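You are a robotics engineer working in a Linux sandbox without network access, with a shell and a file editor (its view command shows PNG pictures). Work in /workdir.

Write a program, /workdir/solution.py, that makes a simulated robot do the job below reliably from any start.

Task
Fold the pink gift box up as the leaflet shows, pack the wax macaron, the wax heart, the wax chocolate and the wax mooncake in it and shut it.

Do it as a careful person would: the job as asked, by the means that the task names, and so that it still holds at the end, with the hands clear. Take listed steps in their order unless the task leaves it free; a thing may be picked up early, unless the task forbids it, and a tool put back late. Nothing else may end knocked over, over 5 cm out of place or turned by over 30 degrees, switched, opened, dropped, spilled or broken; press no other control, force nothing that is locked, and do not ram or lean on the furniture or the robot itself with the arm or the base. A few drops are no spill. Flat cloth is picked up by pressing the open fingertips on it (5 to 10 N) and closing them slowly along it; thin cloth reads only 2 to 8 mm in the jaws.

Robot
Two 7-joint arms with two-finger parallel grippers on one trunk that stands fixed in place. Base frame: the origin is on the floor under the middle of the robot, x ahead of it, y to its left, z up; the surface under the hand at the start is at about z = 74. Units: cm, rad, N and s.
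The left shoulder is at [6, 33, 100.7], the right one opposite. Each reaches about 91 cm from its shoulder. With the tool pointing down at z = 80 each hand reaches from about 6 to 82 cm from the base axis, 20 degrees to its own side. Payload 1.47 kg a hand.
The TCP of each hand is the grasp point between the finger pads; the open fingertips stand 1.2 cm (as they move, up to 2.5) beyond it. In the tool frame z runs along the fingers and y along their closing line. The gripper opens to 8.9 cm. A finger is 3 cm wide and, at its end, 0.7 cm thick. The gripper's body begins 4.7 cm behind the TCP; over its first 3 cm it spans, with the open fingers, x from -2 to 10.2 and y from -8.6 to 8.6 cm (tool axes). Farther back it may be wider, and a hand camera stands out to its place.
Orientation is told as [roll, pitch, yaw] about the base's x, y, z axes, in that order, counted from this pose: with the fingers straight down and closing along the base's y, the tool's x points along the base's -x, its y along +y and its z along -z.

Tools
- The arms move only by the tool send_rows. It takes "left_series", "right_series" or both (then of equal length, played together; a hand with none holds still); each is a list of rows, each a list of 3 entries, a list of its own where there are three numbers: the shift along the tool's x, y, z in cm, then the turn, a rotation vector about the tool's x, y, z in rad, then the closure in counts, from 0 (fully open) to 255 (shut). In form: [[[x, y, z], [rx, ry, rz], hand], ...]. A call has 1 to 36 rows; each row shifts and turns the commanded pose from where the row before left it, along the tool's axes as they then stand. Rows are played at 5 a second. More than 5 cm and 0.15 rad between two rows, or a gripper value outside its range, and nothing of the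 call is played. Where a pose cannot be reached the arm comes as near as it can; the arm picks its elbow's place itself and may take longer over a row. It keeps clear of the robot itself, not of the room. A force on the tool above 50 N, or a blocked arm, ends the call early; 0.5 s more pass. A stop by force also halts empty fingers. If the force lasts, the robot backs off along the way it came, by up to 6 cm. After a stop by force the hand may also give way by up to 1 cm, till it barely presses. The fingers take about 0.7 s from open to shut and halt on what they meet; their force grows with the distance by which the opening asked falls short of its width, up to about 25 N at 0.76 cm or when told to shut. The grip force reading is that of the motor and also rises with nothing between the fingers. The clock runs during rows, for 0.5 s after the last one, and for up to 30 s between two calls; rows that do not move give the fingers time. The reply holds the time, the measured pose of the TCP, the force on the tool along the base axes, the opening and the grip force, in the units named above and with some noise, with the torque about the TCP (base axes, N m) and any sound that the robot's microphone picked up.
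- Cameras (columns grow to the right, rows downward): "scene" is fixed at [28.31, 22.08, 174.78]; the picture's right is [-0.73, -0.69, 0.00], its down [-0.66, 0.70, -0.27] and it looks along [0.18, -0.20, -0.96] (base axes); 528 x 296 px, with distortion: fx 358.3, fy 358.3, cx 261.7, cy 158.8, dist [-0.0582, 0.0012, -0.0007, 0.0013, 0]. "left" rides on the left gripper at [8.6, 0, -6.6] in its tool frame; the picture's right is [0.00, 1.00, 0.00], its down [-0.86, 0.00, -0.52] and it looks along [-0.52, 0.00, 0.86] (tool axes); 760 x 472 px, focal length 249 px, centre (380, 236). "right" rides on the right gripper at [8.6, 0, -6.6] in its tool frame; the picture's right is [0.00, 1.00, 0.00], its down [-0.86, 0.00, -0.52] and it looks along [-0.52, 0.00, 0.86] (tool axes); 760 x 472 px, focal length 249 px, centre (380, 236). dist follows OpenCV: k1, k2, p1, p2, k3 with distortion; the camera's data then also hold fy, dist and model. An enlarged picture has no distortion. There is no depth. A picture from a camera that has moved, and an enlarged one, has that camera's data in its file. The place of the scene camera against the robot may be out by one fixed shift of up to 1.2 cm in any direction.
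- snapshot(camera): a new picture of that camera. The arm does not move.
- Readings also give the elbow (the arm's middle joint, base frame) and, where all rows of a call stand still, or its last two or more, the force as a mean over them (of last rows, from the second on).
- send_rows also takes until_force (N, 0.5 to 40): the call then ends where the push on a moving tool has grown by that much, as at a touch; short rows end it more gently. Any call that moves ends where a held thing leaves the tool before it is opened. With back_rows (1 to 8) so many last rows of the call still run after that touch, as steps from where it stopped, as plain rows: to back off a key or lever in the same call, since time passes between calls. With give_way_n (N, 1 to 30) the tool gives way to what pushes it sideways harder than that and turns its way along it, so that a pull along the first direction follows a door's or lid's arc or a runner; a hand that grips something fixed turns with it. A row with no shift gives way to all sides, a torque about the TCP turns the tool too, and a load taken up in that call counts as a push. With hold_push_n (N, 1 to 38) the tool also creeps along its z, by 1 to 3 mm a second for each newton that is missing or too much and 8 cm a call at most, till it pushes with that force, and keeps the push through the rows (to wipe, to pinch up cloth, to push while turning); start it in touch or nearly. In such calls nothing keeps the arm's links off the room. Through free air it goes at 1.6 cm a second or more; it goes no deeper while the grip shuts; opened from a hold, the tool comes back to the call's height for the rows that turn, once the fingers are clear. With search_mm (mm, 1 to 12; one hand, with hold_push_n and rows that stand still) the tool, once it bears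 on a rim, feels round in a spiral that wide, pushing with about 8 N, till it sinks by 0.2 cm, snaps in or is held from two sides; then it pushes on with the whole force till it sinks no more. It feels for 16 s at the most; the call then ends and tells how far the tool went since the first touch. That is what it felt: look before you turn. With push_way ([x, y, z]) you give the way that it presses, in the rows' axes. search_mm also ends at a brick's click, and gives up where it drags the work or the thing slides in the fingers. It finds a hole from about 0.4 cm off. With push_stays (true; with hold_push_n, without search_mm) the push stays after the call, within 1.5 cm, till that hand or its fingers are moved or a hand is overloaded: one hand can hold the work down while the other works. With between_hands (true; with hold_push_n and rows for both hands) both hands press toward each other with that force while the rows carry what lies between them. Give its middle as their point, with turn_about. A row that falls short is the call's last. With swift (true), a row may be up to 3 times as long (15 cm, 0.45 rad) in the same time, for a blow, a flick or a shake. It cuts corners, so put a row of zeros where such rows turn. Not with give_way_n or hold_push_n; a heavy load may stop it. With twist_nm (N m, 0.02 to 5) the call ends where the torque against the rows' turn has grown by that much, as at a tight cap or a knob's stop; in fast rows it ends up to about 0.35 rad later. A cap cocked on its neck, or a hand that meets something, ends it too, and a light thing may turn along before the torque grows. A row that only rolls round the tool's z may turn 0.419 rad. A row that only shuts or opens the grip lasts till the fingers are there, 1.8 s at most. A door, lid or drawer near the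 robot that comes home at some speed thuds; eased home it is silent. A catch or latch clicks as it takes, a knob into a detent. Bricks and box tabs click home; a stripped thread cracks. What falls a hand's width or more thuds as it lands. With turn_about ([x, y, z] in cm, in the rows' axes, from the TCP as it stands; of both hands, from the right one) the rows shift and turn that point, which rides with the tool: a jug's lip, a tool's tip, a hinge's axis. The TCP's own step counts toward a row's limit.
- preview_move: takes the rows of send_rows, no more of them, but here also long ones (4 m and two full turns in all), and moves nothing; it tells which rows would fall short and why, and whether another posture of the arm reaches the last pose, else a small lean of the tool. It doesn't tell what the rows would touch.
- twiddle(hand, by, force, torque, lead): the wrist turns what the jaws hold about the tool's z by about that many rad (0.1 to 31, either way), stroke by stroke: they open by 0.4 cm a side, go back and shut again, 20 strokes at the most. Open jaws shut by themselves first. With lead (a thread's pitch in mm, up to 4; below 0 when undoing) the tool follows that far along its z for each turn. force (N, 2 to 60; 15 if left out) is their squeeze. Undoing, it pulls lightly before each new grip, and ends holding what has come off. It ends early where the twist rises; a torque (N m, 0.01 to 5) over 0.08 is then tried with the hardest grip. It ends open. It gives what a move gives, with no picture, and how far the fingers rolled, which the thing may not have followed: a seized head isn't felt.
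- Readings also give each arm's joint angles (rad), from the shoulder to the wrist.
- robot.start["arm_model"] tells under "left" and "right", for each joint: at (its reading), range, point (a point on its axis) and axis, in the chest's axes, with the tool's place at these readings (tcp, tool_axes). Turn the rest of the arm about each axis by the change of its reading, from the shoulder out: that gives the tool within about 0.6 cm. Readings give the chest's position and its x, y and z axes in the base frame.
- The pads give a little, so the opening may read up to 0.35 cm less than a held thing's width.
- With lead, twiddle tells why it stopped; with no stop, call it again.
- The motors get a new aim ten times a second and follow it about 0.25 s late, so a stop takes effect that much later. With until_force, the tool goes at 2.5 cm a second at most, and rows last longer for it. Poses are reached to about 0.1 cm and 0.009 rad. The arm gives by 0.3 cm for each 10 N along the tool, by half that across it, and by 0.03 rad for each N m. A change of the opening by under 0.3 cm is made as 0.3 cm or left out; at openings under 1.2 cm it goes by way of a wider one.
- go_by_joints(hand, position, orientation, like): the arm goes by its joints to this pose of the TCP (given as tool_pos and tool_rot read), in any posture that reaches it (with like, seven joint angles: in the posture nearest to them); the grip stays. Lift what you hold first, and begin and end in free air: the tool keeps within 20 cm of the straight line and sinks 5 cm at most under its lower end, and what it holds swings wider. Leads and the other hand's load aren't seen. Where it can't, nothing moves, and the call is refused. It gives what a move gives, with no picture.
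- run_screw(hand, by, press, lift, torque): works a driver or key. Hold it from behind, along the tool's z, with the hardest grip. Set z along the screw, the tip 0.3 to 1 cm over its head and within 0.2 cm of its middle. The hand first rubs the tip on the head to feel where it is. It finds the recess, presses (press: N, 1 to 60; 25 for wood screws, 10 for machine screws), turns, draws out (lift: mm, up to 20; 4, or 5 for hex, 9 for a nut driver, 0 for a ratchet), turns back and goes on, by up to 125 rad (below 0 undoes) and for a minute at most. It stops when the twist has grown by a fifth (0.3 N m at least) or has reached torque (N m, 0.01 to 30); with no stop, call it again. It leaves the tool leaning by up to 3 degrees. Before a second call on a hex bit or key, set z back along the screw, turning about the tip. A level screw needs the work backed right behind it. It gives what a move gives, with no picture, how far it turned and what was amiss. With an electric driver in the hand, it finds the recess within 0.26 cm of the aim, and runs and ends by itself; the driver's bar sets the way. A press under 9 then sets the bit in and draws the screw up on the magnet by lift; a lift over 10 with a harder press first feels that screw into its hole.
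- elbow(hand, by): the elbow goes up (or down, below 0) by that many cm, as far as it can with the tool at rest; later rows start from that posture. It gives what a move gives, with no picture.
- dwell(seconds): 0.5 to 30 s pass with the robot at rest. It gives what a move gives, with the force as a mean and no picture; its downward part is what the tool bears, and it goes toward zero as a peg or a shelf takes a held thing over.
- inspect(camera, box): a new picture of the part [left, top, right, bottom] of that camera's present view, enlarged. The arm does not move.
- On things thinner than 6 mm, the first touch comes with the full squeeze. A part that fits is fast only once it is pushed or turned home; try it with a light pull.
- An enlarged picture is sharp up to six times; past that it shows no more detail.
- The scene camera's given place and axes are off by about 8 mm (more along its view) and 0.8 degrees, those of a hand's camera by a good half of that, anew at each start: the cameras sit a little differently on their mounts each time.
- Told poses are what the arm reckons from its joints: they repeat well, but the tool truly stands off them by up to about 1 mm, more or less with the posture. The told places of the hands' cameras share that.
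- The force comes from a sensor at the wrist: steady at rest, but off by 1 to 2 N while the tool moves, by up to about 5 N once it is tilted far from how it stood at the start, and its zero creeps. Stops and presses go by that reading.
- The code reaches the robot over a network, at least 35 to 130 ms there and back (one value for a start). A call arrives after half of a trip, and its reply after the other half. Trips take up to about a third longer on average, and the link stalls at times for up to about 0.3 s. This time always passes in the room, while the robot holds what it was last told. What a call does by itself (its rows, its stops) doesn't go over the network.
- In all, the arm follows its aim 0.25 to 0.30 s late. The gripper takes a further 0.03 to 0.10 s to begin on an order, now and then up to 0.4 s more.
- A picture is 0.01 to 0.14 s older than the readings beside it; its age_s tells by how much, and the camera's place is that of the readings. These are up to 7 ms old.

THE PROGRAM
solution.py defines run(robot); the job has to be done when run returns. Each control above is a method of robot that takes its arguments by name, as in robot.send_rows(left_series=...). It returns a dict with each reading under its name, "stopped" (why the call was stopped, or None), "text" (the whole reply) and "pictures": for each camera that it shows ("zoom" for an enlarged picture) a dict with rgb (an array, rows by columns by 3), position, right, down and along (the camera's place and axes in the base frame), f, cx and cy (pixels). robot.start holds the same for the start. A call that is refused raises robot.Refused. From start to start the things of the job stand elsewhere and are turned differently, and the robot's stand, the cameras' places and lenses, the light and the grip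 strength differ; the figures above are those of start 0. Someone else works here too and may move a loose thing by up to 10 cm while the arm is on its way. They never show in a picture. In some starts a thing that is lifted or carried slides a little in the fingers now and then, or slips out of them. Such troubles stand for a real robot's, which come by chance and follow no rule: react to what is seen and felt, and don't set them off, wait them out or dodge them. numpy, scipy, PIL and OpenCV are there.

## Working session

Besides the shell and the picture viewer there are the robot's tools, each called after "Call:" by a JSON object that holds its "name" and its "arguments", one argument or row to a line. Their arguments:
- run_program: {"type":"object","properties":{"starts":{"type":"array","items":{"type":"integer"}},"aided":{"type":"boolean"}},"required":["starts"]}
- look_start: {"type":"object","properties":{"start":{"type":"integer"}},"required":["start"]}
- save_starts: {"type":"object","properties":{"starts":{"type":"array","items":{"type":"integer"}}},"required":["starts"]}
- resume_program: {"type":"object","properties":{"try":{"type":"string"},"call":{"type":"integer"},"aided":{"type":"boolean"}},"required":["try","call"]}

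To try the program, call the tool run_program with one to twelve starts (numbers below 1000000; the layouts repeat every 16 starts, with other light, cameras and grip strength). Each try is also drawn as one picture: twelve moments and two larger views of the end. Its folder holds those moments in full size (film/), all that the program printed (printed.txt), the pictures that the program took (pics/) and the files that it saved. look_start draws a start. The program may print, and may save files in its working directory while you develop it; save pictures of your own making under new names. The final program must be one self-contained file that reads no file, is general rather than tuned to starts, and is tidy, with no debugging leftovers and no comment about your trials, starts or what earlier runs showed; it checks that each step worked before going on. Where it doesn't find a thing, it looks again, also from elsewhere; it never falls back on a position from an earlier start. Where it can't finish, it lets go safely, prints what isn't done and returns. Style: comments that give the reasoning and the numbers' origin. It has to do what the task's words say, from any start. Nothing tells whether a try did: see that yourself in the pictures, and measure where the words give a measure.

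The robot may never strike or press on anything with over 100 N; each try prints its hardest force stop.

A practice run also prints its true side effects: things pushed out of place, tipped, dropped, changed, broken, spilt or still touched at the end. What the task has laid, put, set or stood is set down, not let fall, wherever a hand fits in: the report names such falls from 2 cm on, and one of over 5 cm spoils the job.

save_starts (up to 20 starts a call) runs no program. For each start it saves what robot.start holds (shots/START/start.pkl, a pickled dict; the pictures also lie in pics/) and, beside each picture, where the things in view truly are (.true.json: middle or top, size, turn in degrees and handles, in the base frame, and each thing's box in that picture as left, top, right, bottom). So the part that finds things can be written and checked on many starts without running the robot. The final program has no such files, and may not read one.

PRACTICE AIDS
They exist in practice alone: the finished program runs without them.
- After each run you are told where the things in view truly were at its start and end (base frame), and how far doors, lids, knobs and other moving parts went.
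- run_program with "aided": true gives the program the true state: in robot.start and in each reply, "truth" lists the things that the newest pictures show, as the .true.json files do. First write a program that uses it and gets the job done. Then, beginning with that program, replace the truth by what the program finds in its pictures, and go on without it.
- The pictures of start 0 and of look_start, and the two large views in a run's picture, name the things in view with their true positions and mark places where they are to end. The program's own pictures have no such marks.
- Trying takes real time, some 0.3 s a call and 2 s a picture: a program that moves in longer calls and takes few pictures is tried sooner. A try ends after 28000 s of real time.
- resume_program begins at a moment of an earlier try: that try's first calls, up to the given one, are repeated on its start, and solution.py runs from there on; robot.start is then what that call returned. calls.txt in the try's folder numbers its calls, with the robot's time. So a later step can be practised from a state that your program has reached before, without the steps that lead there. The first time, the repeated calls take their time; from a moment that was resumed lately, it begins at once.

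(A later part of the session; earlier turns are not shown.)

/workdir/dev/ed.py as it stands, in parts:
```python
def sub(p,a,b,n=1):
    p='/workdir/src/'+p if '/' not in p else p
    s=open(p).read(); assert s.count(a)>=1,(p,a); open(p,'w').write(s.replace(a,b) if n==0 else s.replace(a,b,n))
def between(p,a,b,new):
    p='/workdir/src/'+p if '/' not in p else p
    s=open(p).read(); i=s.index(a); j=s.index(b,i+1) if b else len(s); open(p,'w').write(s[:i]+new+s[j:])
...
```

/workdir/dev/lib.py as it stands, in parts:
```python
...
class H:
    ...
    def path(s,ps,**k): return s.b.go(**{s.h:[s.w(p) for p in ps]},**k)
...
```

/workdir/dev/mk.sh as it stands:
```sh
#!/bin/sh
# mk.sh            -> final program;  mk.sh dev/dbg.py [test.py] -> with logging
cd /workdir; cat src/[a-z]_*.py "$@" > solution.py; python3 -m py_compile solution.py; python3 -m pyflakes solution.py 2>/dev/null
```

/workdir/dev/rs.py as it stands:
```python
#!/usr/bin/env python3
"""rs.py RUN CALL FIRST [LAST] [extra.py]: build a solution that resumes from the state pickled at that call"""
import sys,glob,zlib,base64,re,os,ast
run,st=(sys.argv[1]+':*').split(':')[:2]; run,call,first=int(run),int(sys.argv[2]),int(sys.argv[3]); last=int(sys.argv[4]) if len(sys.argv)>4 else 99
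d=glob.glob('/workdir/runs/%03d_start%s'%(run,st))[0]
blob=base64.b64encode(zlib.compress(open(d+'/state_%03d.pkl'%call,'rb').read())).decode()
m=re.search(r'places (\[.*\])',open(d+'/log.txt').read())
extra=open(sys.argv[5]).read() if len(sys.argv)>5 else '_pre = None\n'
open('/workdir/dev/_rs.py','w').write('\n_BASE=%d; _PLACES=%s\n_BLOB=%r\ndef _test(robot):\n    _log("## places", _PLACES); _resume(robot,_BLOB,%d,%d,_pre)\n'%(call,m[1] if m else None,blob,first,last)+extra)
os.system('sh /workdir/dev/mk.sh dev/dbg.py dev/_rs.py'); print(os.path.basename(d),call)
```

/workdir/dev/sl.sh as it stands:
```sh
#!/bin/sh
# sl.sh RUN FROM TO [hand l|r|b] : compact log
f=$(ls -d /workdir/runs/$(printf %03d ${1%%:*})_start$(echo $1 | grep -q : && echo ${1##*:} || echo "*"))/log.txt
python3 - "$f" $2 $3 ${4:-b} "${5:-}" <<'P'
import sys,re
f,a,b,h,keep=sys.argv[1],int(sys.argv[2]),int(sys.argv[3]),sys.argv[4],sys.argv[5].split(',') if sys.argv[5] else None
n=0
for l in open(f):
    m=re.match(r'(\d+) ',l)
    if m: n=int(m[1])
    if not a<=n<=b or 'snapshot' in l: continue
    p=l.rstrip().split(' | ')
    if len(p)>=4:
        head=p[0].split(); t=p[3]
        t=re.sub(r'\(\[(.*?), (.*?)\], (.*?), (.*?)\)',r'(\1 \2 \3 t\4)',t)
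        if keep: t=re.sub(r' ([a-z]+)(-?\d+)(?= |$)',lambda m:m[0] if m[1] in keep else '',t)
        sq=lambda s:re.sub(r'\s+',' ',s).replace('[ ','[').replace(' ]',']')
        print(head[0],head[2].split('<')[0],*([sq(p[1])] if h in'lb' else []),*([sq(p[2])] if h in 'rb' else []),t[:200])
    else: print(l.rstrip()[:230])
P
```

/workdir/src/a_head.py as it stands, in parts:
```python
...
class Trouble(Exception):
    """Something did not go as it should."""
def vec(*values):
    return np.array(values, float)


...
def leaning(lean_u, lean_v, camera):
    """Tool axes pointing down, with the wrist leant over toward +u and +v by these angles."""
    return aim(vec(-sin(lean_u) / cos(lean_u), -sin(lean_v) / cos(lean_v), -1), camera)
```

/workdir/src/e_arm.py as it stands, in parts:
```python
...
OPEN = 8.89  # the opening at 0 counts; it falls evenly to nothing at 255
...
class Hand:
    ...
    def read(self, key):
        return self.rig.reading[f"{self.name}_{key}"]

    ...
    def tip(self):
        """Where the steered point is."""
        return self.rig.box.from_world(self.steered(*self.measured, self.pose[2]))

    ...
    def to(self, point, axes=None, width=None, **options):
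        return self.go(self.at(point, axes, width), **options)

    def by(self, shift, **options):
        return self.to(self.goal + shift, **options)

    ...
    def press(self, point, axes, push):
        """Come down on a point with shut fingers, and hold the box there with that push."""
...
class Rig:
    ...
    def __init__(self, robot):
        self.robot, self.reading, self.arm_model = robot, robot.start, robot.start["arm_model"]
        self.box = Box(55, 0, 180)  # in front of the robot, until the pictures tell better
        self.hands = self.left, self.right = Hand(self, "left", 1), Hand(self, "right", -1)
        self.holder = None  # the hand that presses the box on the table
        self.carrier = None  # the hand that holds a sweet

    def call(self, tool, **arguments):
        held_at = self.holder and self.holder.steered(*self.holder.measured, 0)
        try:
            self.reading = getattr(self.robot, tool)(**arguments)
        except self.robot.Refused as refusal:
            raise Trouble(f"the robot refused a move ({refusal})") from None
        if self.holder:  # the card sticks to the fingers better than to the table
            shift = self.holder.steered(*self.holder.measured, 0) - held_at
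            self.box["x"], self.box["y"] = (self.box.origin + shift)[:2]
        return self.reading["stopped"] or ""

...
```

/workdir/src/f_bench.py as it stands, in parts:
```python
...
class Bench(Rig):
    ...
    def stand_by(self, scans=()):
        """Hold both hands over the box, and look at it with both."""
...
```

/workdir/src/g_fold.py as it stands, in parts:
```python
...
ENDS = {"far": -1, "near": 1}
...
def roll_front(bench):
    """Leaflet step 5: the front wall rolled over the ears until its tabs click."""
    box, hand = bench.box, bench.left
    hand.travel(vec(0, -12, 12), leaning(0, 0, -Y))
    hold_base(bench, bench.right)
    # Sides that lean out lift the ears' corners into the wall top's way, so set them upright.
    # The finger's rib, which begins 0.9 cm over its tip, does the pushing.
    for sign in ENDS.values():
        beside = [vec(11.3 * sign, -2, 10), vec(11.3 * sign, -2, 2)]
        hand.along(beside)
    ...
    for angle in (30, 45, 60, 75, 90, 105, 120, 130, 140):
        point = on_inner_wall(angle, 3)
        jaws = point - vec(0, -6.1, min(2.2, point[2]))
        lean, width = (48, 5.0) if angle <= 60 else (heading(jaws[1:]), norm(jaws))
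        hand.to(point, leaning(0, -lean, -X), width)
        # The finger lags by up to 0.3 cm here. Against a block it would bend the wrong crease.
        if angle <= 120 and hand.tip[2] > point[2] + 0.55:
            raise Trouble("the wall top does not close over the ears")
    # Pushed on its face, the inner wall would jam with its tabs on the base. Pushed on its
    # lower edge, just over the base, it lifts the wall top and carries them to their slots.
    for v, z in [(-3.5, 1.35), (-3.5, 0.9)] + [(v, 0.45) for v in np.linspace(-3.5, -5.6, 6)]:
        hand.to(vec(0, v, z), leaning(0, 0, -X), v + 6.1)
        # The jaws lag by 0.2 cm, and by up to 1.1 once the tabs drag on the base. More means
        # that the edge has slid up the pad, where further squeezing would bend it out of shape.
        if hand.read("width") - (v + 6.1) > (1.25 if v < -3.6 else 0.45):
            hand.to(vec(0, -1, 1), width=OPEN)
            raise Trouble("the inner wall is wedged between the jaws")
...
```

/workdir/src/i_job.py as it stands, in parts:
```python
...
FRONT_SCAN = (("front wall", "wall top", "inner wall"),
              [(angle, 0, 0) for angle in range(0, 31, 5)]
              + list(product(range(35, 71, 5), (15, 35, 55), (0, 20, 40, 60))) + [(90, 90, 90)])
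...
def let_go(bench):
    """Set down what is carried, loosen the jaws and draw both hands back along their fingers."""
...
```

Call:
{"name": "resume_program", "arguments": {
  "try": "088_start25",
  "call": 200,
  "aided": true
}}

```text
start 25: the program ran to its end; ended at 557 s after 188 calls; force stops 0; side effects: none; picture: runs/092_start25/film.png
truly, at the start (base frame, cm): pink gift box middle [46.4, 0.0, 74.1], turned -164.0 degrees; wax macaron middle [45.6, 20.5, 75.0], turned 79.0 degrees; pink gift box inside top [46.5, -0.2, 74.3], turned -164.0 degrees; wax heart middle [54.6, 22.4, 74.9], turned 20.0 degrees; wax chocolate middle [70.8, -28.2, 74.8], turned 135.0 degrees; wax mooncake middle [51.2, -42.5, 74.9], turned -19.0 degrees; pink gift box inner wall middle [43.1, 12.0, 74.1], turned to 0.0 degrees (shut 90.0, open 0.0); pink gift box wall top middle [43.7, 9.8, 74.1], turned to -0.0 degrees (shut 90.0, open 0.0); pink gift box front wall middle [44.3, 7.6, 74.1], turned to -0.0 degrees (shut 90.0, open 0.0); core pin middle [42.0, 30.5, 77.3], turned -90.0 degrees; pink gift box left front ear middle [53.5, 10.3, 74.1], turned to -0.0 degrees (shut 90.0, open 0.0); pink gift box right front ear middle [35.0, 5.1, 74.1], turned to -0.0 degrees (shut 90.0, open 0.0); core pin middle [42.0, 34.5, 77.3], turned -90.0 degrees; pink gift box left side middle [55.7, 2.6, 74.1], turned to 0.0 degrees (shut 90.0, open 0.0); pink gift box right side middle [37.2, -2.6, 74.1], turned to 0.0 degrees (shut 90.0, open 0.0); brass thumb nut middle [52.0, 32.5, 74.8], turned -90.0 degrees
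truly, at the end (base frame, cm): pink gift box middle [49.1, 0.1, 74.2], turned -178.0 degrees; wax macaron middle [45.6, 20.5, 75.0], turned 79.0 degrees; pink gift box inside top [49.1, -0.1, 74.3], turned -178.0 degrees; wax heart middle [54.6, 22.4, 74.9], turned 20.0 degrees; wax chocolate middle [70.8, -28.2, 74.8], turned 135.0 degrees; wax mooncake middle [51.2, -42.5, 74.9], turned -19.0 degrees; pink gift box wall top middle [48.9, 5.7, 78.0], turned to 91.2 degrees (shut 90.0, open 0.0); pink gift box front wall middle [48.9, 6.0, 76.1], turned to 89.2 degrees (shut 90.0, open 0.0); pink gift box inner wall middle [48.9, 5.3, 76.1], turned to 87.8 degrees (shut 90.0, open 0.0); pink gift box left front ear middle [54.1, 5.9, 76.1], turned to 89.5 degrees (shut 90.0, open 0.0); pink gift box lid middle [49.7, -15.2, 74.2], turned to -0.1 degrees (shut 90.0, open 0.0); pink gift box back wall middle [49.4, -7.8, 74.2], turned to 0.1 degrees (shut 90.0, open 0.0); pink gift box left back ear middle [54.8, -5.4, 76.1], turned to 87.8 degrees (shut 90.0, open 0.0); pink gift box right back ear middle [43.9, -5.8, 76.1], turned to 88.1 degrees (shut 90.0, open 0.0); pink gift box left side middle [56.8, 0.4, 76.1], turned to 89.2 degrees (shut 90.0, open 0.0); pink gift box right side middle [41.4, -0.3, 76.1], turned to 89.2 degrees (shut 90.0, open 0.0)
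truly, parts that move: pink gift box inner wall turns from 90 (shut) to 0 (open) degrees: 0 at the start, 0 to 108.5 on the way, 87.8 at the end; pink gift box wall top turns from 90 (shut) to 0 (open) degrees: -0 at the start, -0 to 98.5 on the way, 91.2 at the end; pink gift box front wall turns from 90 (shut) to 0 (open) degrees: -0 at the start, -0 to 90.8 on the way, 89.2 at the end; pink gift box left front ear turns from 90 (shut) to 0 (open) degrees: -0 at the start, -0 to 94.3 on the way, 89.5 at the end; pink gift box right front ear turns from 90 (shut) to 0 (open) degrees: -0 at the start, -0 to 91.6 on the way, 89.5 at the end; pink gift box left side turns from 90 (shut) to 0 (open) degrees: 0 at the start, 0 to 92.3 on the way, 89.2 at the end; pink gift box right side turns from 90 (shut) to 0 (open) degrees: 0 at the start, 0 to 92.3 on the way, 89.2 at the end; pink gift box left back ear turns from 90 (shut) to 0 (open) degrees: 88 at the start, 87.8 to 88 on the way, 87.8 at the end
248 Trying again, since the inner wall is wedged between the jaws
309 Trying again, since the inner wall is wedged between the jaws
388 end calls 388 clock 556.8 real 228
```

```bash
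cd /workdir; sh dev/sl.sh 92:25 228 382 l fw,wt,iw | sed 's/(.*t\([0-9]*\))/t\1/' | grep -v 'bear_down\|swing\|rise\|roll_front' | cut -c1-150
```

```text
## Trying again, since the inner wall is wedged between the jaws
250 grip:649 l [-0.04 -1. 0.94] F[0. 0.1 -0.2] w8.88/0 t0 fw50 wt58 iw36
251 let_go:1780 l [-0.06 -0.99 7.01] F[-0.1 0. -0.5] w8.88/0 t0 fw50 wt58 iw36
252 let_go:1780 l [-0.06 -1. 6.94] F[-0.2 0. -0.6] w8.88/0 t0 fw50 wt58 iw36
## look 261 stand_by:954<_resume:1901 s0.92 [49.21  0.1   0.5 ] err [ 0.01 -0.2   0.5 ] fw46/50 wt57/58 iw42/36
265 press:721 l [-0.07 -12.11 12.] F[-0.3 0.2 -0.8] w0.00/11 t0 fw50 wt58 iw36
266 press:723 l [-0.06 -12.11 12.] F[-0.1 0.1 -0.4] w0.00/11 t0 fw50 iw36
## Trying again, since the inner wall is wedged between the jaws
311 grip:649 l [0.01 -0.96 0.99] F[0.1 0.1 -0.4] w8.84/0 t0 fw51 wt58 iw43
312 let_go:1780 l [0.04 -0.96 6.98] F[0.3 -0.1 -0.4] w8.84/0 t0 fw51 wt58 iw43
313 let_go:1780 l [0.04 -0.95 6.95] F[-0.1 0.1 -0.3] w8.84/0 t0 fw51 wt58 iw43
## look 322 stand_by:954<_resume:1901 s0.94 [49.12 -0.18  1.13] err [ 0.02 -0.18  0.13] fw50/51 wt57/58 iw45/43
326 press:721 l [0. -12.18 11.98] F[0.1 0.3 -0.3] w0.00/13 t0 fw51 wt58 iw43
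327 press:723 l [0. -12.18 11.98] F[0.1 0.2 -0.3] w0.00/13 t0 fw51 iw43
371 press:721 l [-0.04 -5.61 5.83] F[0.1 0.2 -0.4] w0.00/17 t0 fw89 wt80 iw99
372 press:723 l [0.01 -5.52 4.18] F[0.2 -0. 0.5] w0.00/16 t0 fw89 wt81 iw98 heard: click, click
380 press_ridge:1467 l [0.64 -5.83 4.08] F[-0.9 0.9 2.] w0.00/14 t0 fw89 wt91 iw88
```

```bash
cd /workdir; cat dev/ed.py; cat src/h_lid.py
```

```text
def sub(p,a,b,n=1):
    p='/workdir/src/'+p if '/' not in p else p
    s=open(p).read(); assert s.count(a)>=1,(p,a); open(p,'w').write(s.replace(a,b) if n==0 else s.replace(a,b,n))
def between(p,a,b,new):
    p='/workdir/src/'+p if '/' not in p else p
    s=open(p).read(); i=s.index(a); j=s.index(b,i+1) if b else len(s); open(p,'w').write(s[:i]+new+s[j:])
A,B,C,D,E,F,G,H,I='a_head.py b_picture.py c_box.py d_table.py e_arm.py f_bench.py g_fold.py h_lid.py i_job.py'.split()


# ---------------------------------------------------------------------------- the lid

FRONT_FOOT = vec(0, -6.05, 0)  # the tray tips about this edge


def lid_frame(back_wall, lid=0.0, tip=0.0):
    """The lid crease's middle and the lid's axes (u, along it, off its inner face)."""
    crease = vec(0, 5.9, HALF) + turn(X, back_wall) @ vec(0, 3.9, 0)
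    return FRONT_FOOT + turn(X, tip) @ (crease - FRONT_FOOT), turn(X, tip + back_wall + lid)


def raise_back_wall(bench):
    """Leaflet step 6: the back wall up, with the lid.

    A push on the lid's far edge only bends the lid's own crease. So the tray is tipped until
    the lid stands in the air, and the other hand takes it by its faces and turns it.
    """
    left, right = bench.hands
    start = max(bench.box["back wall"], 0)
    most = max(35 - start, 0)

    def tray(tip):
        place = FRONT_FOOT + turn(X, tip) @ (vec(0, -5.5, 1.8) - FRONT_FOOT)
        return left.at(place, turn(X, tip) @ leaning(0, 0, -X))

    def on_lid(angle, tip, along=8.8, width=None):
        crease, axes = lid_frame(angle, 0, tip)
        return right.at(crease + along * axes[:, 1], axes @ aim(-Y, -X), width)

    right.travel(vec(2, 20, 24), leaning(0, 0, -X))
    bench.pinch_front(1.8)
    right.swing(on_lid(start, most, 17, 5.0))
    left.go(*map(tray, np.linspace(0, most, 8)))
    right.go(on_lid(start, most))
    if not 0.1 < right.grip(0.0) < 0.7:
        raise Trouble("the lid is not in the jaws")
    angles = np.linspace(start, 90, 19)
    tips = np.maximum(most - 0.78 * (angles - start), 0)
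    bench.move({left: list(map(tray, tips)), right: list(map(on_lid, angles, tips))})
    bench.wait(SETTING_TIME)
    right.go(*[on_lid(angle, 0) for angle in range(85, 54, -5)])
    right.grip(4.0)
    right.go(on_lid(53, 0, 17))
    bench.box["back wall"] = 46
    left.grip(3.0)


def fold_wing(bench, sign):
    """Roll a wing up between the pads, then sweep it on and squeeze it against the lid."""
    hand, rest, lid = bench.right, bench.box["back wall"], bench.box["lid"]
    held = rest + 11  # the lid is lifted off its rest, so that it follows the hand without play

    def on_wing(angle, back_wall, along=7.6, width=None):
        crease, axes = lid_frame(back_wall, lid)
        out = vec(sign * cos(angle), 0, sin(angle))
        fingers = -cos(10) * Y - sin(10) * out
        point = vec(7.25 * sign, 7.6, 0) + 2.3 * out - fingers * (along - 7.6)
        return hand.at(crease + axes @ point, axes @ aim(fingers, -sign * out), width)

    def astride(back_wall, inset, slant, width, along=7.6):
        """One pad's edge under the lid, `inset` from the wing's crease; the other over it."""
        crease, axes = lid_frame(back_wall, lid)
        across = vec(sign * sin(slant), 0, cos(slant))
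        aside = vec(sign * cos(slant), 0, -sin(slant))
        point = vec(sign * (7.25 - inset), along, -HALF) + across * width / 2 + 1.4 * aside
        return hand.at(crease + axes @ point, axes @ aim(-Y, -sign * aside), width)

    def sweep(angle):
        """The upper pad on the wing's back, 2.2 cm from its crease."""
        jaws = 2.2 * level(angle) + HALF * level(angle - 90) + vec(1.7, HALF, 0)
        return astride(held, 1.7, 90 - heading(jaws), norm(jaws))

    name = "near wing" if sign > 0 else "far wing"
    if bench.box[name] < 45:
        start = max(bench.box[name], 0)
        hand.swing(on_wing(start, rest, 17, 5.5))
        hand.go(on_wing(start, rest))
        if not 0.1 < hand.grip(0.0) < 0.7:
            raise Trouble("the wing is not in the jaws")
        hand.go(*[on_wing(angle, held) for angle in np.linspace(start, 116, 15)])
        bench.wait(SETTING_TIME)
        hand.go(*[on_wing(angle, held) for angle in (100, 90, 80, 70)], on_wing(70, rest + 3))
        hand.grip(3.0)
        hand.go(on_wing(70, rest + 3, 15))
        hand.go(astride(rest - 8, 1.7, 50, 7.0, 15.5))
    else:
        hand.swing(astride(rest - 8, 1.7, 50, 7.0, 17))
    hand.go(astride(rest - 8, 1.7, 50, 7.0), astride(held, 1.7, 50, 7.0))
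    for angles in ((55, 70, 85, 85), (100, 115, 130, 130)):
        hand.go(*map(sweep, angles), step=0.7)
    hand.go(astride(held, 2.2, 0, 2.1), astride(held, 3.7, 0, 2.1), step=0.5)
    hand.go(*[astride(held, 3.7, 0, width) for width in (1.6, 1.25, 1.25)])  # to 165 degrees
    bench.wait(SETTING_TIME)
    hand.go(astride(held, 3.5, 0, 2.0), astride(held, 3, 0, 3.0), astride(held, 2.5, 0, 4.5),
            astride(rest - 3, 2.5, 0, 6.0), astride(rest - 3, 2.5, 0, 6.0, 16))
    bench.box[name] = 97


def fold_flap(bench):
    """Crease the flap only part of the way: its spring against the front wall keeps the lid shut."""
    hand, rest, lid = bench.right, bench.box["back wall"], bench.box["lid"]
    low, top, start = rest - 7, 70, max(bench.box["flap"], 0)

    def on_flap(angle, back_wall, along=0.55, width=None):
        crease, axes = lid_frame(back_wall, lid)
        flap = axes @ turn(X, angle)
        return hand.at(crease + 10.85 * axes[:, 1] + along * flap[:, 1], flap @ aim(-Y, -X), width)

    hand.swing(on_flap(start, rest, 6, 6.0))
    hand.go(on_flap(start, rest))
    if not 0.1 < hand.grip(0.0) < 0.7:
        raise Trouble("the flap is not in the jaws")
    hand.go(*map(on_flap, np.linspace(start, top, 11), np.linspace(rest, low, 11)))
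    bench.wait(SETTING_TIME)
    hand.go(*[on_flap(angle, low + 2) for angle in (60, 52, 44)])
    hand.grip(4.0)
    hand.go(on_flap(44, low + 2, 8))
    bench.box["flap"], bench.box["back wall"] = 38, rest - 5


def fold_lid_edges(bench):
    """Leaflet step 7: the lid's two wings and its flap in."""
    bench.right.travel(vec(2, 22, 24), leaning(0, 0, -X))
    bench.pinch_front(1.8)
    bench.left.by(-0.5 * Z)  # about 8 N on the table, against the other hand's twisting
    for end in ("near", "far"):
        if bench.box[end + " wing"] < 86:
            fold_wing(bench, ENDS[end])
    if bench.box["flap"] < 25:
        fold_flap(bench)
    bench.left.by(0.5 * Z)
    bench.left.grip(3.0)


def shut_lid(bench):
    """Leaflet step 8: the lid down, with its flap tucked inside the front wall."""
    left, right = bench.hands
    box, behind = bench.box, leaning(0, 35, -X)

    def on_lid(back_wall, lid, along, gap):
        crease, axes = lid_frame(back_wall, lid)
        return crease + axes @ vec(-1, along, -HALF - gap)

    left.travel(vec(1, -10, 12), leaning(0, -20, -Y))
    left.press(vec(1, -6.3, 4.1), leaning(0, -20, -Y), 15)
    right.rise(22)
    right.travel(vec(-1, 28, 18), behind)
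    # The fingers' back raises the lid by its end, and then their tip brings it over.
    right.along([vec(-1, 24, 6)]
                + [on_lid(angle, 0, 10.85, 0) + vec(0, 0.2, -1) for angle in range(25, 91, 5)]
                + [on_lid(90, angle, 9.5 - angle / 16, 0.4) for angle in range(10, 51, 4)])
    # Opened, one finger lies on the lid and the other behind the back wall. So this hand
    # alone keeps the lid down and bears the push on the flap, and the other is free.
    right.pad = -Y
    right.go(*[right.at(on_lid(90, 50, along, -0.12), width=width)
               for along, width in ((5, 0.0), (4, 0.0), (4, 1.5), (4, 3.0), (4, 4.4), (4, 4.4))])
    bench.holder = None
    left.along([left.goal + vec(0, -0.3, 1.2), vec(1, -11, 7)])
    right.along([on_lid(90, angle, 3.9, -0.12) - shove * Y
                 for angle, shove in ((55, 0), (60, 0), (65, 0.2), (67, 0.4))])
    box["x"], box["y"] = box.to_world(-0.45 * Y)[:2]  # the box now bears on the rear finger
    wanted = right.goal

    def step(edge, lean=0):
        """Move the thin edge of the left fingers, while the right ones are kept where wanted."""
        axes = leaning(0, -lean, -Y)
        hold = right.goal + np.clip(wanted - right.tip, -0.3, 0.3) * [0, 0.8, 0.8]
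        bench.move({left: [left.at(edge + 1.55 * axes[:, 0], axes)], right: [right.at(hold)]})

    step(vec(1, -8.85, 5.8))
    hinge = on_lid(90, 66, 10.85, -HALF) * [0, 1, 1] + vec(1, 0.05, 0)
    for angle in (15, 28, 40, 52, 62, 72, 80):
        edge = hinge - 3.15 * vec(0, cos(angle), sin(angle)) - 1.6 * Z
        edge[2] = max(edge[2], 4.55)  # just over the wall top
        step(edge)
    # The flap's tip is now inside the wall. Lower it in, while the finger leans out of the way.
    for lean in (5, 9, 13, 16, 18):
        wanted = wanted + vec(0, -0.04, -0.17)
        step(edge - 0.008 * lean * Y, lean)
        step(edge - 0.008 * lean * Y, lean)
    left.by(vec(0, -3, 0.5))
    for _ in range(5):
        wanted[2] = max(wanted[2] - 0.25, 4.0)
        step(vec(1, -8, 5.5), 18)
    right.by(vec(0, 1.5, 3))
    box.state.update({"back wall": 87, "lid": 93, "flap": 86, "far wing": 93, "near wing": 93})
    # Gripping and pushing have tilted the wall top a little; press it level again.
    right.rise(12)
    bench.step_aside(right)
    left.to(vec(0, -5.6, 8), leaning(0, 0, -X))
    bench.refine([left])
    press_ridge(bench)
```

```bash
cd /workdir; python3 - <<'EOF'
import sys
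sys.path.insert(0,'/workdir/dev')
from ed import *
between(G,'    # Pushed on its face, the inner wall would jam',None,'''    seat_tabs(bench)


def seat_tabs(bench):
    """Squeeze the hanging inner wall against the front wall, and press its tabs home."""
    box, hand = bench.box, bench.left
    # Pushed on its face, the inner wall would jam with its tabs on the base. Pushed on its
    # lower edge, just over the base, it lifts the wall top and carries them to their slots.
    for z in (1.35, 0.9, 0.45):
        hand.to(vec(0, -3.5, z), leaning(0, 0, -X), 2.6)
        # The jaws lag by 0.2 cm at most. More means that the edge has slid up the pad, where
        # further squeezing would bend the wall out of shape.
        if hand.read("width") > 3.05:
            hand.to(vec(0, -1, 1), width=OPEN)
            raise Trouble("the inner wall is wedged between the jaws")
    for v in np.linspace(-3.9, -5.6, 5):
        hand.to(vec(0, v, 0.45), width=v + 6.1)
    # The tabs drag on the base with about as much force as a weak grip has. Rocking the jaws
    # eases them on, until they are over their slots and the layers lie 0.95 cm thick.
    hand.pad = np.zeros(3)
    for _ in range(8):
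        if hand.read("width") < 1.02:
            break
        for lean in (5, 0):
            hand.to(vec(0, -5.75, 0.6), leaning(0, lean, -X), 0.0)
    if hand.read("width") > 1.2:
        hand.to(vec(0, -6, 1), width=OPEN)
        raise Trouble("the tabs did not reach their slots")
    for width in (1.25, 1.6, 2.4):
        hand.to(vec(0, -5.5, 0.45), width=width)
    hand.by(5.5 * Z)
    box["front wall"] = box["wall top"] = box["inner wall"] = 90
    for end in ENDS:
        box[end + " side"] = box[end + " front ear"] = 89
    press_ridge(bench)
    if not bench.clicked:
        raise Trouble("the tabs did not click home")


def press_ridge(bench):
    """Press the wall top level, which drives the tabs in. Level, it is 4.15 cm high."""
    hand, holder = bench.left, bench.holder
    hand.press(vec(0, -5.55, 4.2), leaning(0, 0, -X), 30)
    bench.holder = holder
    height = hand.tip[2]
    hand.by(2 * Z, step=0.4)
    if not 3.7 < height < 4.4:
        raise Trouble("the wall top is not level")
''')
sub(G,'''    """Leaflet step 5: the front wall rolled over the ears until its tabs click."""''','''    """Leaflet step 5: the front wall rolled over the ears, and its tabs into their slots."""''')
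sub(E,'''        self.carrier = None  # the hand that holds a sweet
''','''        self.carrier = None  # the hand that holds a sweet
        self.clicked = False  # the microphone has heard the tabs go home
''')
sub(E,'''        if self.holder:  # the card sticks''','''        self.clicked |= "click" in self.reading["text"]
        if self.holder:  # the card sticks''')
EOF
python3 dev/rs.py 88:25 200 4 4
```

```text
088_start25 200
```

Call:
{"name": "resume_program", "arguments": {
  "try": "088_start25",
  "call": 200,
  "aided": true
}}

```text
start 25: the program ran to its end; ended at 408 s after 68 calls; force stops 0; side effects: none; picture: runs/093_start25/film.png
truly, at the start (base frame, cm): pink gift box middle [46.4, 0.0, 74.1], turned -164.0 degrees; wax macaron middle [45.6, 20.5, 75.0], turned 79.0 degrees; pink gift box inside top [46.5, -0.2, 74.3], turned -164.0 degrees; wax heart middle [54.6, 22.4, 74.9], turned 20.0 degrees; wax chocolate middle [70.8, -28.2, 74.8], turned 135.0 degrees; wax mooncake middle [51.2, -42.5, 74.9], turned -19.0 degrees; pink gift box inner wall middle [43.1, 12.0, 74.1], turned to 0.0 degrees (shut 90.0, open 0.0); pink gift box wall top middle [43.7, 9.8, 74.1], turned to -0.0 degrees (shut 90.0, open 0.0); pink gift box front wall middle [44.3, 7.6, 74.1], turned to -0.0 degrees (shut 90.0, open 0.0); core pin middle [42.0, 30.5, 77.3], turned -90.0 degrees; pink gift box left front ear middle [53.5, 10.3, 74.1], turned to -0.0 degrees (shut 90.0, open 0.0); pink gift box right front ear middle [35.0, 5.1, 74.1], turned to -0.0 degrees (shut 90.0, open 0.0); core pin middle [42.0, 34.5, 77.3], turned -90.0 degrees; pink gift box left side middle [55.7, 2.6, 74.1], turned to 0.0 degrees (shut 90.0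, open 0.0); pink gift box right side middle [37.2, -2.6, 74.1], turned to 0.0 degrees (shut 90.0, open 0.0); brass thumb nut middle [52.0, 32.5, 74.8], turned -90.0 degrees
truly, at the end (base frame, cm): pink gift box middle [49.2, 0.6, 74.2], turned -178.0 degrees; wax macaron middle [45.6, 20.5, 75.0], turned 79.0 degrees; pink gift box inside top [49.2, 0.4, 74.3], turned -178.0 degrees; wax heart middle [54.6, 22.4, 74.9], turned 20.0 degrees; wax chocolate middle [70.8, -28.2, 74.8], turned 135.0 degrees; wax mooncake middle [51.2, -42.5, 74.9], turned -19.0 degrees; pink gift box wall top middle [49.0, 6.2, 78.0], turned to 91.2 degrees (shut 90.0, open 0.0); pink gift box front wall middle [49.0, 6.5, 76.1], turned to 89.2 degrees (shut 90.0, open 0.0); pink gift box inner wall middle [49.0, 5.8, 76.1], turned to 87.8 degrees (shut 90.0, open 0.0); pink gift box left front ear middle [54.3, 6.3, 76.1], turned to 89.5 degrees (shut 90.0, open 0.0); pink gift box lid middle [49.7, -14.6, 74.2], turned to -0.1 degrees (shut 90.0, open 0.0); pink gift box back wall middle [49.5, -7.3, 74.2], turned to 0.0 degrees (shut 90.0, open 0.0); pink gift box left back ear middle [54.8, -4.9, 76.1], turned to 87.9 degrees (shut 90.0, open 0.0); pink gift box right back ear middle [43.9, -5.2, 76.1], turned to 88.2 degrees (shut 90.0, open 0.0); pink gift box left side middle [56.9, 0.8, 76.1], turned to 89.1 degrees (shut 90.0, open 0.0); pink gift box right side middle [41.5, 0.3, 76.1], turned to 89.1 degrees (shut 90.0, open 0.0)
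truly, parts that move: pink gift box inner wall turns from 90 (shut) to 0 (open) degrees: 0 at the start, 0 to 109.4 on the way, 87.8 at the end; pink gift box wall top turns from 90 (shut) to 0 (open) degrees: -0 at the start, -0 to 98.4 on the way, 91.2 at the end; pink gift box front wall turns from 90 (shut) to 0 (open) degrees: -0 at the start, -0 to 90.8 on the way, 89.2 at the end; pink gift box left front ear turns from 90 (shut) to 0 (open) degrees: -0 at the start, -0 to 93.7 on the way, 89.5 at the end; pink gift box right front ear turns from 90 (shut) to 0 (open) degrees: -0 at the start, -0 to 92.9 on the way, 89.5 at the end; pink gift box left side turns from 90 (shut) to 0 (open) degrees: 0 at the start, 0 to 92.3 on the way, 89.1 at the end; pink gift box right side turns from 90 (shut) to 0 (open) degrees: 0 at the start, 0 to 92.3 on the way, 89.1 at the end; pink gift box left back ear turns from 90 (shut) to 0 (open) degrees: 88 at the start, 87.9 to 88 on the way, 87.9 at the end
268 end calls 268 clock 407.8 real 109
```

```bash
cd /workdir; sh dev/sl.sh 93:25 228 382 l fw,wt,iw | sed 's/(.*t\([0-9]*\))/t\1/' | grep -v 'bear_down\|swing\|rise\|roll_front' | cut -c1-150
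```

```text
230 seat_tabs:1450 l [-0.02 -3.54 1.74] F[0.3 0.2 0.4] w2.68/4 t0 fw91 wt98 iw42 stopped in row 1 (left hand): the held thing left the tool; the comma
235 seat_tabs:1450 l [-0.05 -3.6 1.69] F[1.8 -1.8 6.5] w2.64/3 t0 fw91 wt98 iw43
236 seat_tabs:1450 l [-0.15 -3.59 1.23] F[1. -3.3 6.9] w2.68/4 t0 fw91 wt98 iw48
237 seat_tabs:1450 l [-0.17 -3.6 0.8] F[0.2 -2.6 6.3] w2.64/3 t0 fw91 wt98 iw52
238 seat_tabs:1457 l [-0.19 -3.9 0.73] F[-0.9 -1. 4.4] w2.44/7 t0 fw90 wt98 iw56
239 seat_tabs:1457 l [-0.2 -4.2 0.7] F[-1.6 0.6 3.6] w2.32/11 t0 fw89 wt97 iw59
240 seat_tabs:1457 l [-0.2 -4.47 0.74] F[-1.9 2.2 1.9] w2.24/18 t0 fw88 wt95 iw63
241 seat_tabs:1457 l [-0.18 -4.73 0.76] F[-2.9 4.7 2.2] w2.16/17 t0 fw88 wt92 iw68
242 seat_tabs:1457 l [-0.17 -5.06 0.79] F[-2.6 5.8 2.9] w1.88/15 t0 fw88 wt84 iw80
243 seat_tabs:1465 l [-0.16 -5.33 0.86] F[-1.5 2. 2.7] w1.96/17 t0 fw91 wt77 iw87
244 seat_tabs:1465 l [-0.19 -5.67 0.9] F[-0.4 0.7 3.7] w1.12/15 t0 fw90 wt70 iw106
245 seat_tabs:1465 l [-0.18 -5.78 0.87] F[-0. -1.5 5.1] w1.16/16 t0 fw91 wt68 iw109
246 seat_tabs:1465 l [-0.15 -5.76 0.82] F[-0.1 -1.2 6.1] w0.92/19 t0 fw90 wt71 iw109
247 seat_tabs:1470 l [-0.04 -5.58 0.4] F[1. -2. 0.3] w1.28/1 t0 fw89 wt77 iw102
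248 seat_tabs:1470 l [-0.06 -5.5 0.44] F[-0.1 -0.1 -0.5] w1.60/0 t0 fw89 wt78 iw101
249 seat_tabs:1470 l [-0.04 -5.49 0.48] F[-0.1 -0.1 -0.4] w2.40/0 t0 fw89 wt78 iw101
250 seat_tabs:1471 l [-0.04 -5.5 5.97] F[0. 0. -0.7] w2.40/0 t0 fw89 wt78 iw100
251 press:721 l [-0.04 -5.57 5.77] F[0.1 -0. -0.1] w0.00/16 t0 fw89 wt78 iw100
252 press:723 l [-0.03 -5.56 4.21] F[0.3 -0.5 1.] w0.00/16 t0 fw89 wt81 iw98 heard: click, click
260 press_ridge:1486 l [0.69 -5.98 4.11] F[-0.9 1.1 2.] w0.00/14 t0 fw89 wt91 iw88
## look 268 stand_by:956<_resume:1920 s0.87 [49.24  0.42  1.88] err [ 0.04 -0.18 -0.12] fw88/89 wt88/91 iw90/88
## end calls 268 clock 407.8 real 109
```

```bash
cd /workdir; python3 dev/rs.py 88:25 302 4 4
```

```text
088_start25 302
```

Call:
{"name": "resume_program", "arguments": {
  "try": "088_start25",
  "call": 302,
  "aided": true
}}

```text
start 25: the program ran to its end; ended at 827 s after 288 calls; force stops 0; side effects: none; picture: runs/094_start25/film.png
truly, at the start (base frame, cm): pink gift box middle [46.4, 0.0, 74.1], turned -164.0 degrees; wax macaron middle [45.6, 20.5, 75.0], turned 79.0 degrees; pink gift box inside top [46.5, -0.2, 74.3], turned -164.0 degrees; wax heart middle [54.6, 22.4, 74.9], turned 20.0 degrees; wax chocolate middle [70.8, -28.2, 74.8], turned 135.0 degrees; wax mooncake middle [51.2, -42.5, 74.9], turned -19.0 degrees; pink gift box inner wall middle [43.1, 12.0, 74.1], turned to 0.0 degrees (shut 90.0, open 0.0); pink gift box wall top middle [43.7, 9.8, 74.1], turned to -0.0 degrees (shut 90.0, open 0.0); pink gift box front wall middle [44.3, 7.6, 74.1], turned to -0.0 degrees (shut 90.0, open 0.0); core pin middle [42.0, 30.5, 77.3], turned -90.0 degrees; pink gift box left front ear middle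 [53.5, 10.3, 74.1], turned to -0.0 degrees (shut 90.0, open 0.0); pink gift box right front ear middle [35.0, 5.1, 74.1], turned to -0.0 degrees (shut 90.0, open 0.0); core pin middle [42.0, 34.5, 77.3], turned -90.0 degrees; pink gift box left side middle [55.7, 2.6, 74.1], turned to 0.0 degrees (shut 90.0, open 0.0); pink gift box right side middle [37.2, -2.6, 74.1], turned to 0.0 degrees (shut 90.0, open 0.0); brass thumb nut middle [52.0, 32.5, 74.8], turned -90.0 degrees
truly, at the end (base frame, cm): pink gift box middle [49.9, 0.9, 74.1], turned -176.0 degrees; wax macaron middle [45.6, 20.5, 75.0], turned 79.0 degrees; pink gift box inside top [50.0, 0.7, 74.3], turned -176.0 degrees; wax heart middle [54.6, 22.4, 74.9], turned 20.0 degrees; wax chocolate middle [70.8, -28.2, 74.8], turned 135.0 degrees; wax mooncake middle [51.2, -42.5, 74.9], turned -19.0 degrees; pink gift box inner wall middle [49.5, 7.4, 78.7], turned to 72.9 degrees (shut 90.0, open 0.0); pink gift box wall top middle [49.3, 9.2, 77.6], turned to 30.0 degrees (shut 90.0, open 0.0); pink gift box front wall middle [49.4, 7.9, 75.7], turned to 52.6 degrees (shut 90.0, open 0.0); pink gift box left front ear middle [54.9, 6.9, 76.3], turned to 88.8 degrees (shut 90.0, open 0.0); pink gift box right front ear middle [44.3, 6.1, 76.2], turned to 88.8 degrees (shut 90.0, open 0.0); pink gift box left back ear middle [55.9, -4.4, 76.2], turned to 87.6 degrees (shut 90.0, open 0.0); pink gift box right back ear middle [44.9, -5.2, 76.2], turned to 87.9 degrees (shut 90.0, open 0.0); pink gift box lid middle [51.1, -14.3, 74.2], turned to -0.1 degrees (shut 90.0, open 0.0); pink gift box back wall middle [50.5, -7.0, 74.2], turned to 0.1 degrees (shut 90.0, open 0.0); pink gift box left side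 middle [57.7, 1.4, 76.1], turned to 85.9 degrees (shut 90.0, open 0.0)
truly, parts that move: pink gift box inner wall turns from 90 (shut) to 0 (open) degrees: 0 at the start, 0 to 128.3 on the way, 72.9 at the end; pink gift box wall top turns from 90 (shut) to 0 (open) degrees: -0 at the start, -0 to 57.8 on the way, 30 at the end; pink gift box front wall turns from 90 (shut) to 0 (open) degrees: -0 at the start, -0 to 96 on the way, 52.6 at the end; pink gift box left front ear turns from 90 (shut) to 0 (open) degrees: -0 at the start, -0 to 117.3 on the way, 88.8 at the end; pink gift box right front ear turns from 90 (shut) to 0 (open) degrees: -0 at the start, -0 to 118 on the way, 88.8 at the end; pink gift box left side turns from 90 (shut) to 0 (open) degrees: 0 at the start, 0 to 92.3 on the way, 85.9 at the end; pink gift box right side turns from 90 (shut) to 0 (open) degrees: 0 at the start, 0 to 92.3 on the way, 88.2 at the end; pink gift box left back ear turns from 90 (shut) to 0 (open) degrees: 88 at the start, 87.6 to 88 on the way, 87.6 at the end
366 Trying again, since the tabs did not click home
438 Trying again, since the tabs did not click home
506 Trying again, since the tabs did not click home
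578 Trying again, since the tabs did not click home
590 end calls 590 clock 826.9 real 342
```

```bash
cd /workdir; sh dev/sl.sh 94:25 302 600 l fw,wt,iw,fs,ns | sed 's/(.*t\([0-9]*\))/t\1/' | grep -v 'bear_down\|swing\|rise\|roll_front:14[12]' | cut -c1-130 | head -70
```

```text
306 press:721 l [0.09 -12.17 12.01] F[0.1 0.1 -0.3] w0.00/15 t0 fw53 wt23 iw44 ns87 fs74
307 press:723 l [0.09 -12.16 12.01] F[0.3 0.2 -0.6] w0.00/14 t0 fw53 wt23 iw44 ns87 fs74
320 roll_front:1430 l [0.15 -13.03 8.05] F[-0.3 0.4 -0.7] w2.48/0 t0 fw53 wt23 iw44 ns88 fs86
321 roll_front:1431 l [0.12 -8.18 6.51] F[0.3 0.6 -0.6] w2.48/0 t0 fw53 wt23 iw44 ns88 fs86
322 roll_front:1432 l [0.16 -5.89 6.74] F[0.4 0.4 -0.8] w5.00/0 t0 fw53 wt23 iw44 ns88 fs86
323 roll_front:1437 l [0.12 -4.13 7.3] F[0.2 -1.1 -0.4] w5.00/0 t0 fw70 wt23 iw44 ns88 fs86
324 roll_front:1437 l [0.11 -3.36 6.71] F[0.1 -2. 0.2] w5.04/1 t0 fw79 wt23 iw44 ns88 fs86
325 roll_front:1437 l [0.16 -2.76 6.07] F[0.1 -3.6 1.7] w5.04/1 t0 fw90 wt23 iw44 ns88 fs86
326 roll_front:1437 l [0.15 -2.35 5.14] F[1. -4.3 2.2] w4.84/2 t0 fw91 wt28 iw52 ns88 fs86
327 roll_front:1437 l [0.23 -2.14 4.17] F[0.1 -1.1 0.4] w4.44/1 t0 fw90 wt34 iw62 ns88 fs86 stopped in row 2 (left hand): the held
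##   ! 327 roll_front:1437<_resume:1920 stopped in row 2 (left hand): the held thing left the tool; the commanded pose is now the 
335 roll_front:1437 l [0.05 -2.26 4.18] F[1.6 -0.5 1.2] w4.40/1 t0 fw89 wt34 iw63 ns88 fs86
336 roll_front:1437 l [-0.08 -2.38 3.47] F[-0.2 -0.3 1.7] w3.96/1 t0 fw91 wt39 iw69 ns88 fs86
337 roll_front:1437 l [-0.08 -2.64 2.76] F[-0.4 0.2 1.9] w3.60/1 t0 fw91 wt44 iw76 ns88 fs86
338 roll_front:1437 l [-0.07 -2.95 2.33] F[-1.1 -1.5 2.2] w3.28/2 t0 fw91 wt46 iw83 ns88 fs86
339 roll_front:1437 l [-0.07 -3.24 2.05] F[0.4 -2.2 4.7] w3.00/3 t0 fw91 wt46 iw90 ns88 fs86
340 seat_tabs:1450 l [-0.05 -3.59 1.55] F[-0.2 -0.5 0.7] w2.60/2 t0 fw90 wt47 iw100 ns88 fs86 stopped in row 1 (left hand): the he
##   ! 340 seat_tabs:1450<roll_front:1441 stopped in row 1 (left hand): the held thing left the tool; the commanded pose is now th
345 seat_tabs:1450 l [-0.1 -3.6 1.57] F[0.7 -1.9 3.2] w2.64/3 t0 fw90 wt46 iw100 ns88 fs86
346 seat_tabs:1450 l [-0.16 -3.63 1.15] F[0.8 -3. 4.3] w2.64/3 t0 fw91 wt45 iw105 ns88 fs86
347 seat_tabs:1450 l [-0.2 -3.63 0.69] F[-0.6 -2.5 3.9] w2.68/4 t0 fw89 wt42 iw106 ns88 fs86
348 seat_tabs:1457 l [-0.04 -3.76 0.46] F[0.4 0. 0.8] w3.20/1 t0 fw86 wt34 iw103 ns88 fs86
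349 seat_tabs:1457 l [-0.01 -4.36 0.23] F[0.3 2. -3.5] w2.00/10 t0 fw90 wt29 iw128 ns88 fs87
350 seat_tabs:1457 l [-0.03 -4.75 0.34] F[-0.4 2.6 -0.1] w1.64/8 t0 fw90 wt40 iw126 ns88 fs88
351 seat_tabs:1457 l [-0.05 -5.12 0.35] F[0.1 3.1 -0.4] w1.36/9 t0 fw91 wt47 iw124 ns88 fs88
352 seat_tabs:1457 l [-0.02 -5.5 0.36] F[0.4 3.5 -0.2] w1.00/10 t0 fw91 wt55 iw122 ns89 fs88
353 seat_tabs:1470 l [-0.02 -5.56 0.57] F[0.7 0.5 1.2] w1.36/3 t0 fw90 wt48 iw123 ns89 fs88
354 seat_tabs:1470 l [0. -5.43 0.45] F[-0.5 3.7 -1.7] w1.68/2 t0 fw90 wt42 iw123 ns88 fs88
355 seat_tabs:1470 l [-0.01 -5.47 0.54] F[0.1 2.7 -0.6] w2.44/1 t0 fw89 wt42 iw118 ns88 fs88
356 seat_tabs:1471 l [-0.06 -5.47 5.81] F[0.2 0.2 -0.1] w2.40/0 t0 fw54 wt26 iw72 ns88 fs86
357 press:721 l [-0.04 -5.54 5.72] F[0.1 0.3 -0.1] w0.00/16 t0 fw54 wt26 iw72 ns88 fs86
358 press:723 l [-0.02 -5.51 4.34] F[-0.1 -0.4 0.5] w0.00/16 t0 fw51 wt30 iw91 ns88 fs86
366 press_ridge:1486 l [0.64 -5.9 4.09] F[-0.1 -0. 0.8] w0.00/16 t0 fw53 wt31 iw95 ns90 fs90
## Trying again, since the tabs did not click home
368 let_go:1799 l [0.66 -5.87 10.02] F[0.2 0.3 -0.4] w0.00/17 t0 fw53 wt26 iw72 ns88 fs86
369 let_go:1799 l [0.66 -5.85 10.05] F[0.1 0. -0.2] w0.00/17 t0 fw53 wt26 iw72 ns88
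## look 376 stand_by:956<_resume:1920 s0.92 [50.14  0.42  0.72] err [ 0.04 -0.18  0.72] fw51/53 wt34/26 iw66/72
380 press:721 l [0.04 -12.1 12.] F[0.1 -0.1 -0.1] w0.00/16 t0 fw53 wt26 iw72 ns88 fs86
381 press:723 l [0.04 -12.1 12.] F[0.1 0.3 -0.3] w0.00/16 t0 fw53 wt26 iw72 ns88 fs86
395 roll_front:1430 l [-0.02 -13.22 8.03] F[0.2 -0.1 -1.2] w2.48/0 t0 fw53 wt26 iw72 ns88 fs86
396 roll_front:1431 l [0.09 -8.3 6.47] F[-0.2 0. -0.9] w2.48/0 t0 fw53 wt26 iw72 ns88 fs86
397 roll_front:1432 l [0.02 -6.04 6.68] F[0.1 0.2 -0.3] w5.00/0 t0 fw53 wt26 iw72 ns88 fs86
398 roll_front:1437 l [0.1 -4.24 7.2] F[-0. -1.1 -0.6] w5.00/0 t0 fw67 wt26 iw72 ns88 fs86
399 roll_front:1437 l [0.05 -3.5 6.7] F[-0.3 -2.2 0.] w5.04/0 t0 fw76 wt26 iw72 ns88 fs86
400 roll_front:1437 l [0.11 -2.89 6.] F[0.3 -3.1 0.9] w5.04/1 t0 fw86 wt26 iw72 ns88 fs86
401 roll_front:1437 l [0.14 -2.48 5.01] F[0.8 -3.4 0.] w4.80/2 t0 fw85 wt26 iw72 ns88 fs86
402 roll_front:1437 l [0.12 -2.3 3.97] F[0.6 -2.8 -0.5] w4.36/1 t0 fw87 wt27 iw76 ns88 fs86
403 roll_front:1437 l [0.13 -2.28 3.29] F[0.8 -1.5 -0.6] w4.04/1 t0 fw90 wt29 iw81 ns88 fs86
404 roll_front:1437 l [0.08 -2.64 2.62] F[1.7 -2.6 1.2] w3.52/2 t0 fw91 wt33 iw91 ns88 fs86
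405 roll_front:1437 l [0.04 -2.87 2.18] F[0.4 -1.6 2.1] w3.32/1 t0 fw90 wt34 iw96 ns88 fs86
406 roll_front:1437 l [0.07 -3.25 1.91] F[0.5 -0.8 0.8] w2.88/2 t0 fw89 wt36 iw104 ns88 fs86 stopped in row 1 (left hand): the hel
##   ! 406 roll_front:1437<_resume:1920 stopped in row 1 (left hand): the held thing left the tool; the commanded pose is now the 
411 roll_front:1437 l [0.02 -3.25 1.9] F[1.2 -2.6 1.8] w2.92/2 t0 fw90 wt36 iw103 ns88 fs86
412 seat_tabs:1450 l [-0.08 -3.53 1.55] F[0.3 -1.1 0.6] w2.56/1 t0 fw89 wt38 iw109 ns88 fs86 stopped in row 1 (left hand): the hel
##   ! 412 seat_tabs:1450<roll_front:1441 stopped in row 1 (left hand): the held thing left the tool; the commanded pose is now th
417 seat_tabs:1450 l [-0.08 -3.57 1.52] F[-0.2 -2.4 2.8] w2.60/2 t0 fw89 wt38 iw109 ns88 fs86
418 seat_tabs:1450 l [-0.09 -3.53 1.05] F[-0. -2.6 3.] w2.64/2 t0 fw89 wt39 iw110 ns88 fs86
419 seat_tabs:1450 l [-0.11 -3.56 0.56] F[-0.4 -2.5 3.3] w2.64/3 t0 fw89 wt37 iw110 ns88 fs86
420 seat_tabs:1457 l [-0.06 -3.89 0.43] F[-1.7 -0.1 -0.2] w2.32/2 t0 fw89 wt37 iw116 ns88 fs86
421 seat_tabs:1457 l [-0.05 -4.28 0.43] F[-1.2 0.7 -0.2] w1.92/4 t0 fw90 wt38 iw123 ns88 fs86
422 seat_tabs:1457 l [-0.05 -4.71 0.42] F[-2.2 1.3 -0.4] w1.56/8 t0 fw90 wt43 iw124 ns88 fs86
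423 seat_tabs:1457 l [-0.04 -5.08 0.39] F[-1.7 2.5 -0.2] w1.24/8 t0 fw91 wt51 iw123 ns88 fs86
424 seat_tabs:1457 l [-0.03 -5.43 0.37] F[-1.3 3.8 -0.4] w0.96/11 t0 fw91 wt57 iw122 ns88 fs87
425 seat_tabs:1470 l [-0.03 -5.48 0.49] F[-1.5 2. 0.9] w1.36/2 t0 fw90 wt52 iw120 ns88 fs87
426 seat_tabs:1470 l [0.01 -5.45 0.4] F[0. 1.5 1.] w1.68/1 t0 fw90 wt49 iw119 ns88 fs87
427 seat_tabs:1470 l [0.02 -5.5 0.46] F[0.3 1.7 0.4] w2.40/1 t0 fw90 wt46 iw117 ns88 fs87
428 seat_tabs:1471 l [0.03 -5.59 5.96] F[0.3 -0.1 -0.5] w2.36/0 t0 fw54 wt28 iw72 ns88 fs86
429 press:721 l [0.02 -5.54 5.81] F[-0.3 0. -0.3] w0.00/17 t0 fw54 wt28 iw72 ns88 fs86
430 press:723 l [-0.02 -5.5 4.31] F[0.3 -0. 0.9] w0.00/16 t0 fw52 wt32 iw90 ns88 fs87
438 press_ridge:1486 l [0.7 -5.95 4.08] F[-0.1 -0.2 1.4] w0.00/17 t0 fw53 wt33 iw92 ns90 fs90
```

```bash
cd /workdir; cp runs/088_start25/state_200.pkl runs/088_start25/state_225.pkl; cat > dev/x4.py <<'EOF'
def _pre(b):
    b.right.push=20; b.holder=b.right
    let_go(b); b.stand_by([FRONT_SCAN])
EOF
python3 dev/rs.py 88:25 225 4 4 dev/x4.py
```

```text
088_start25 225
```

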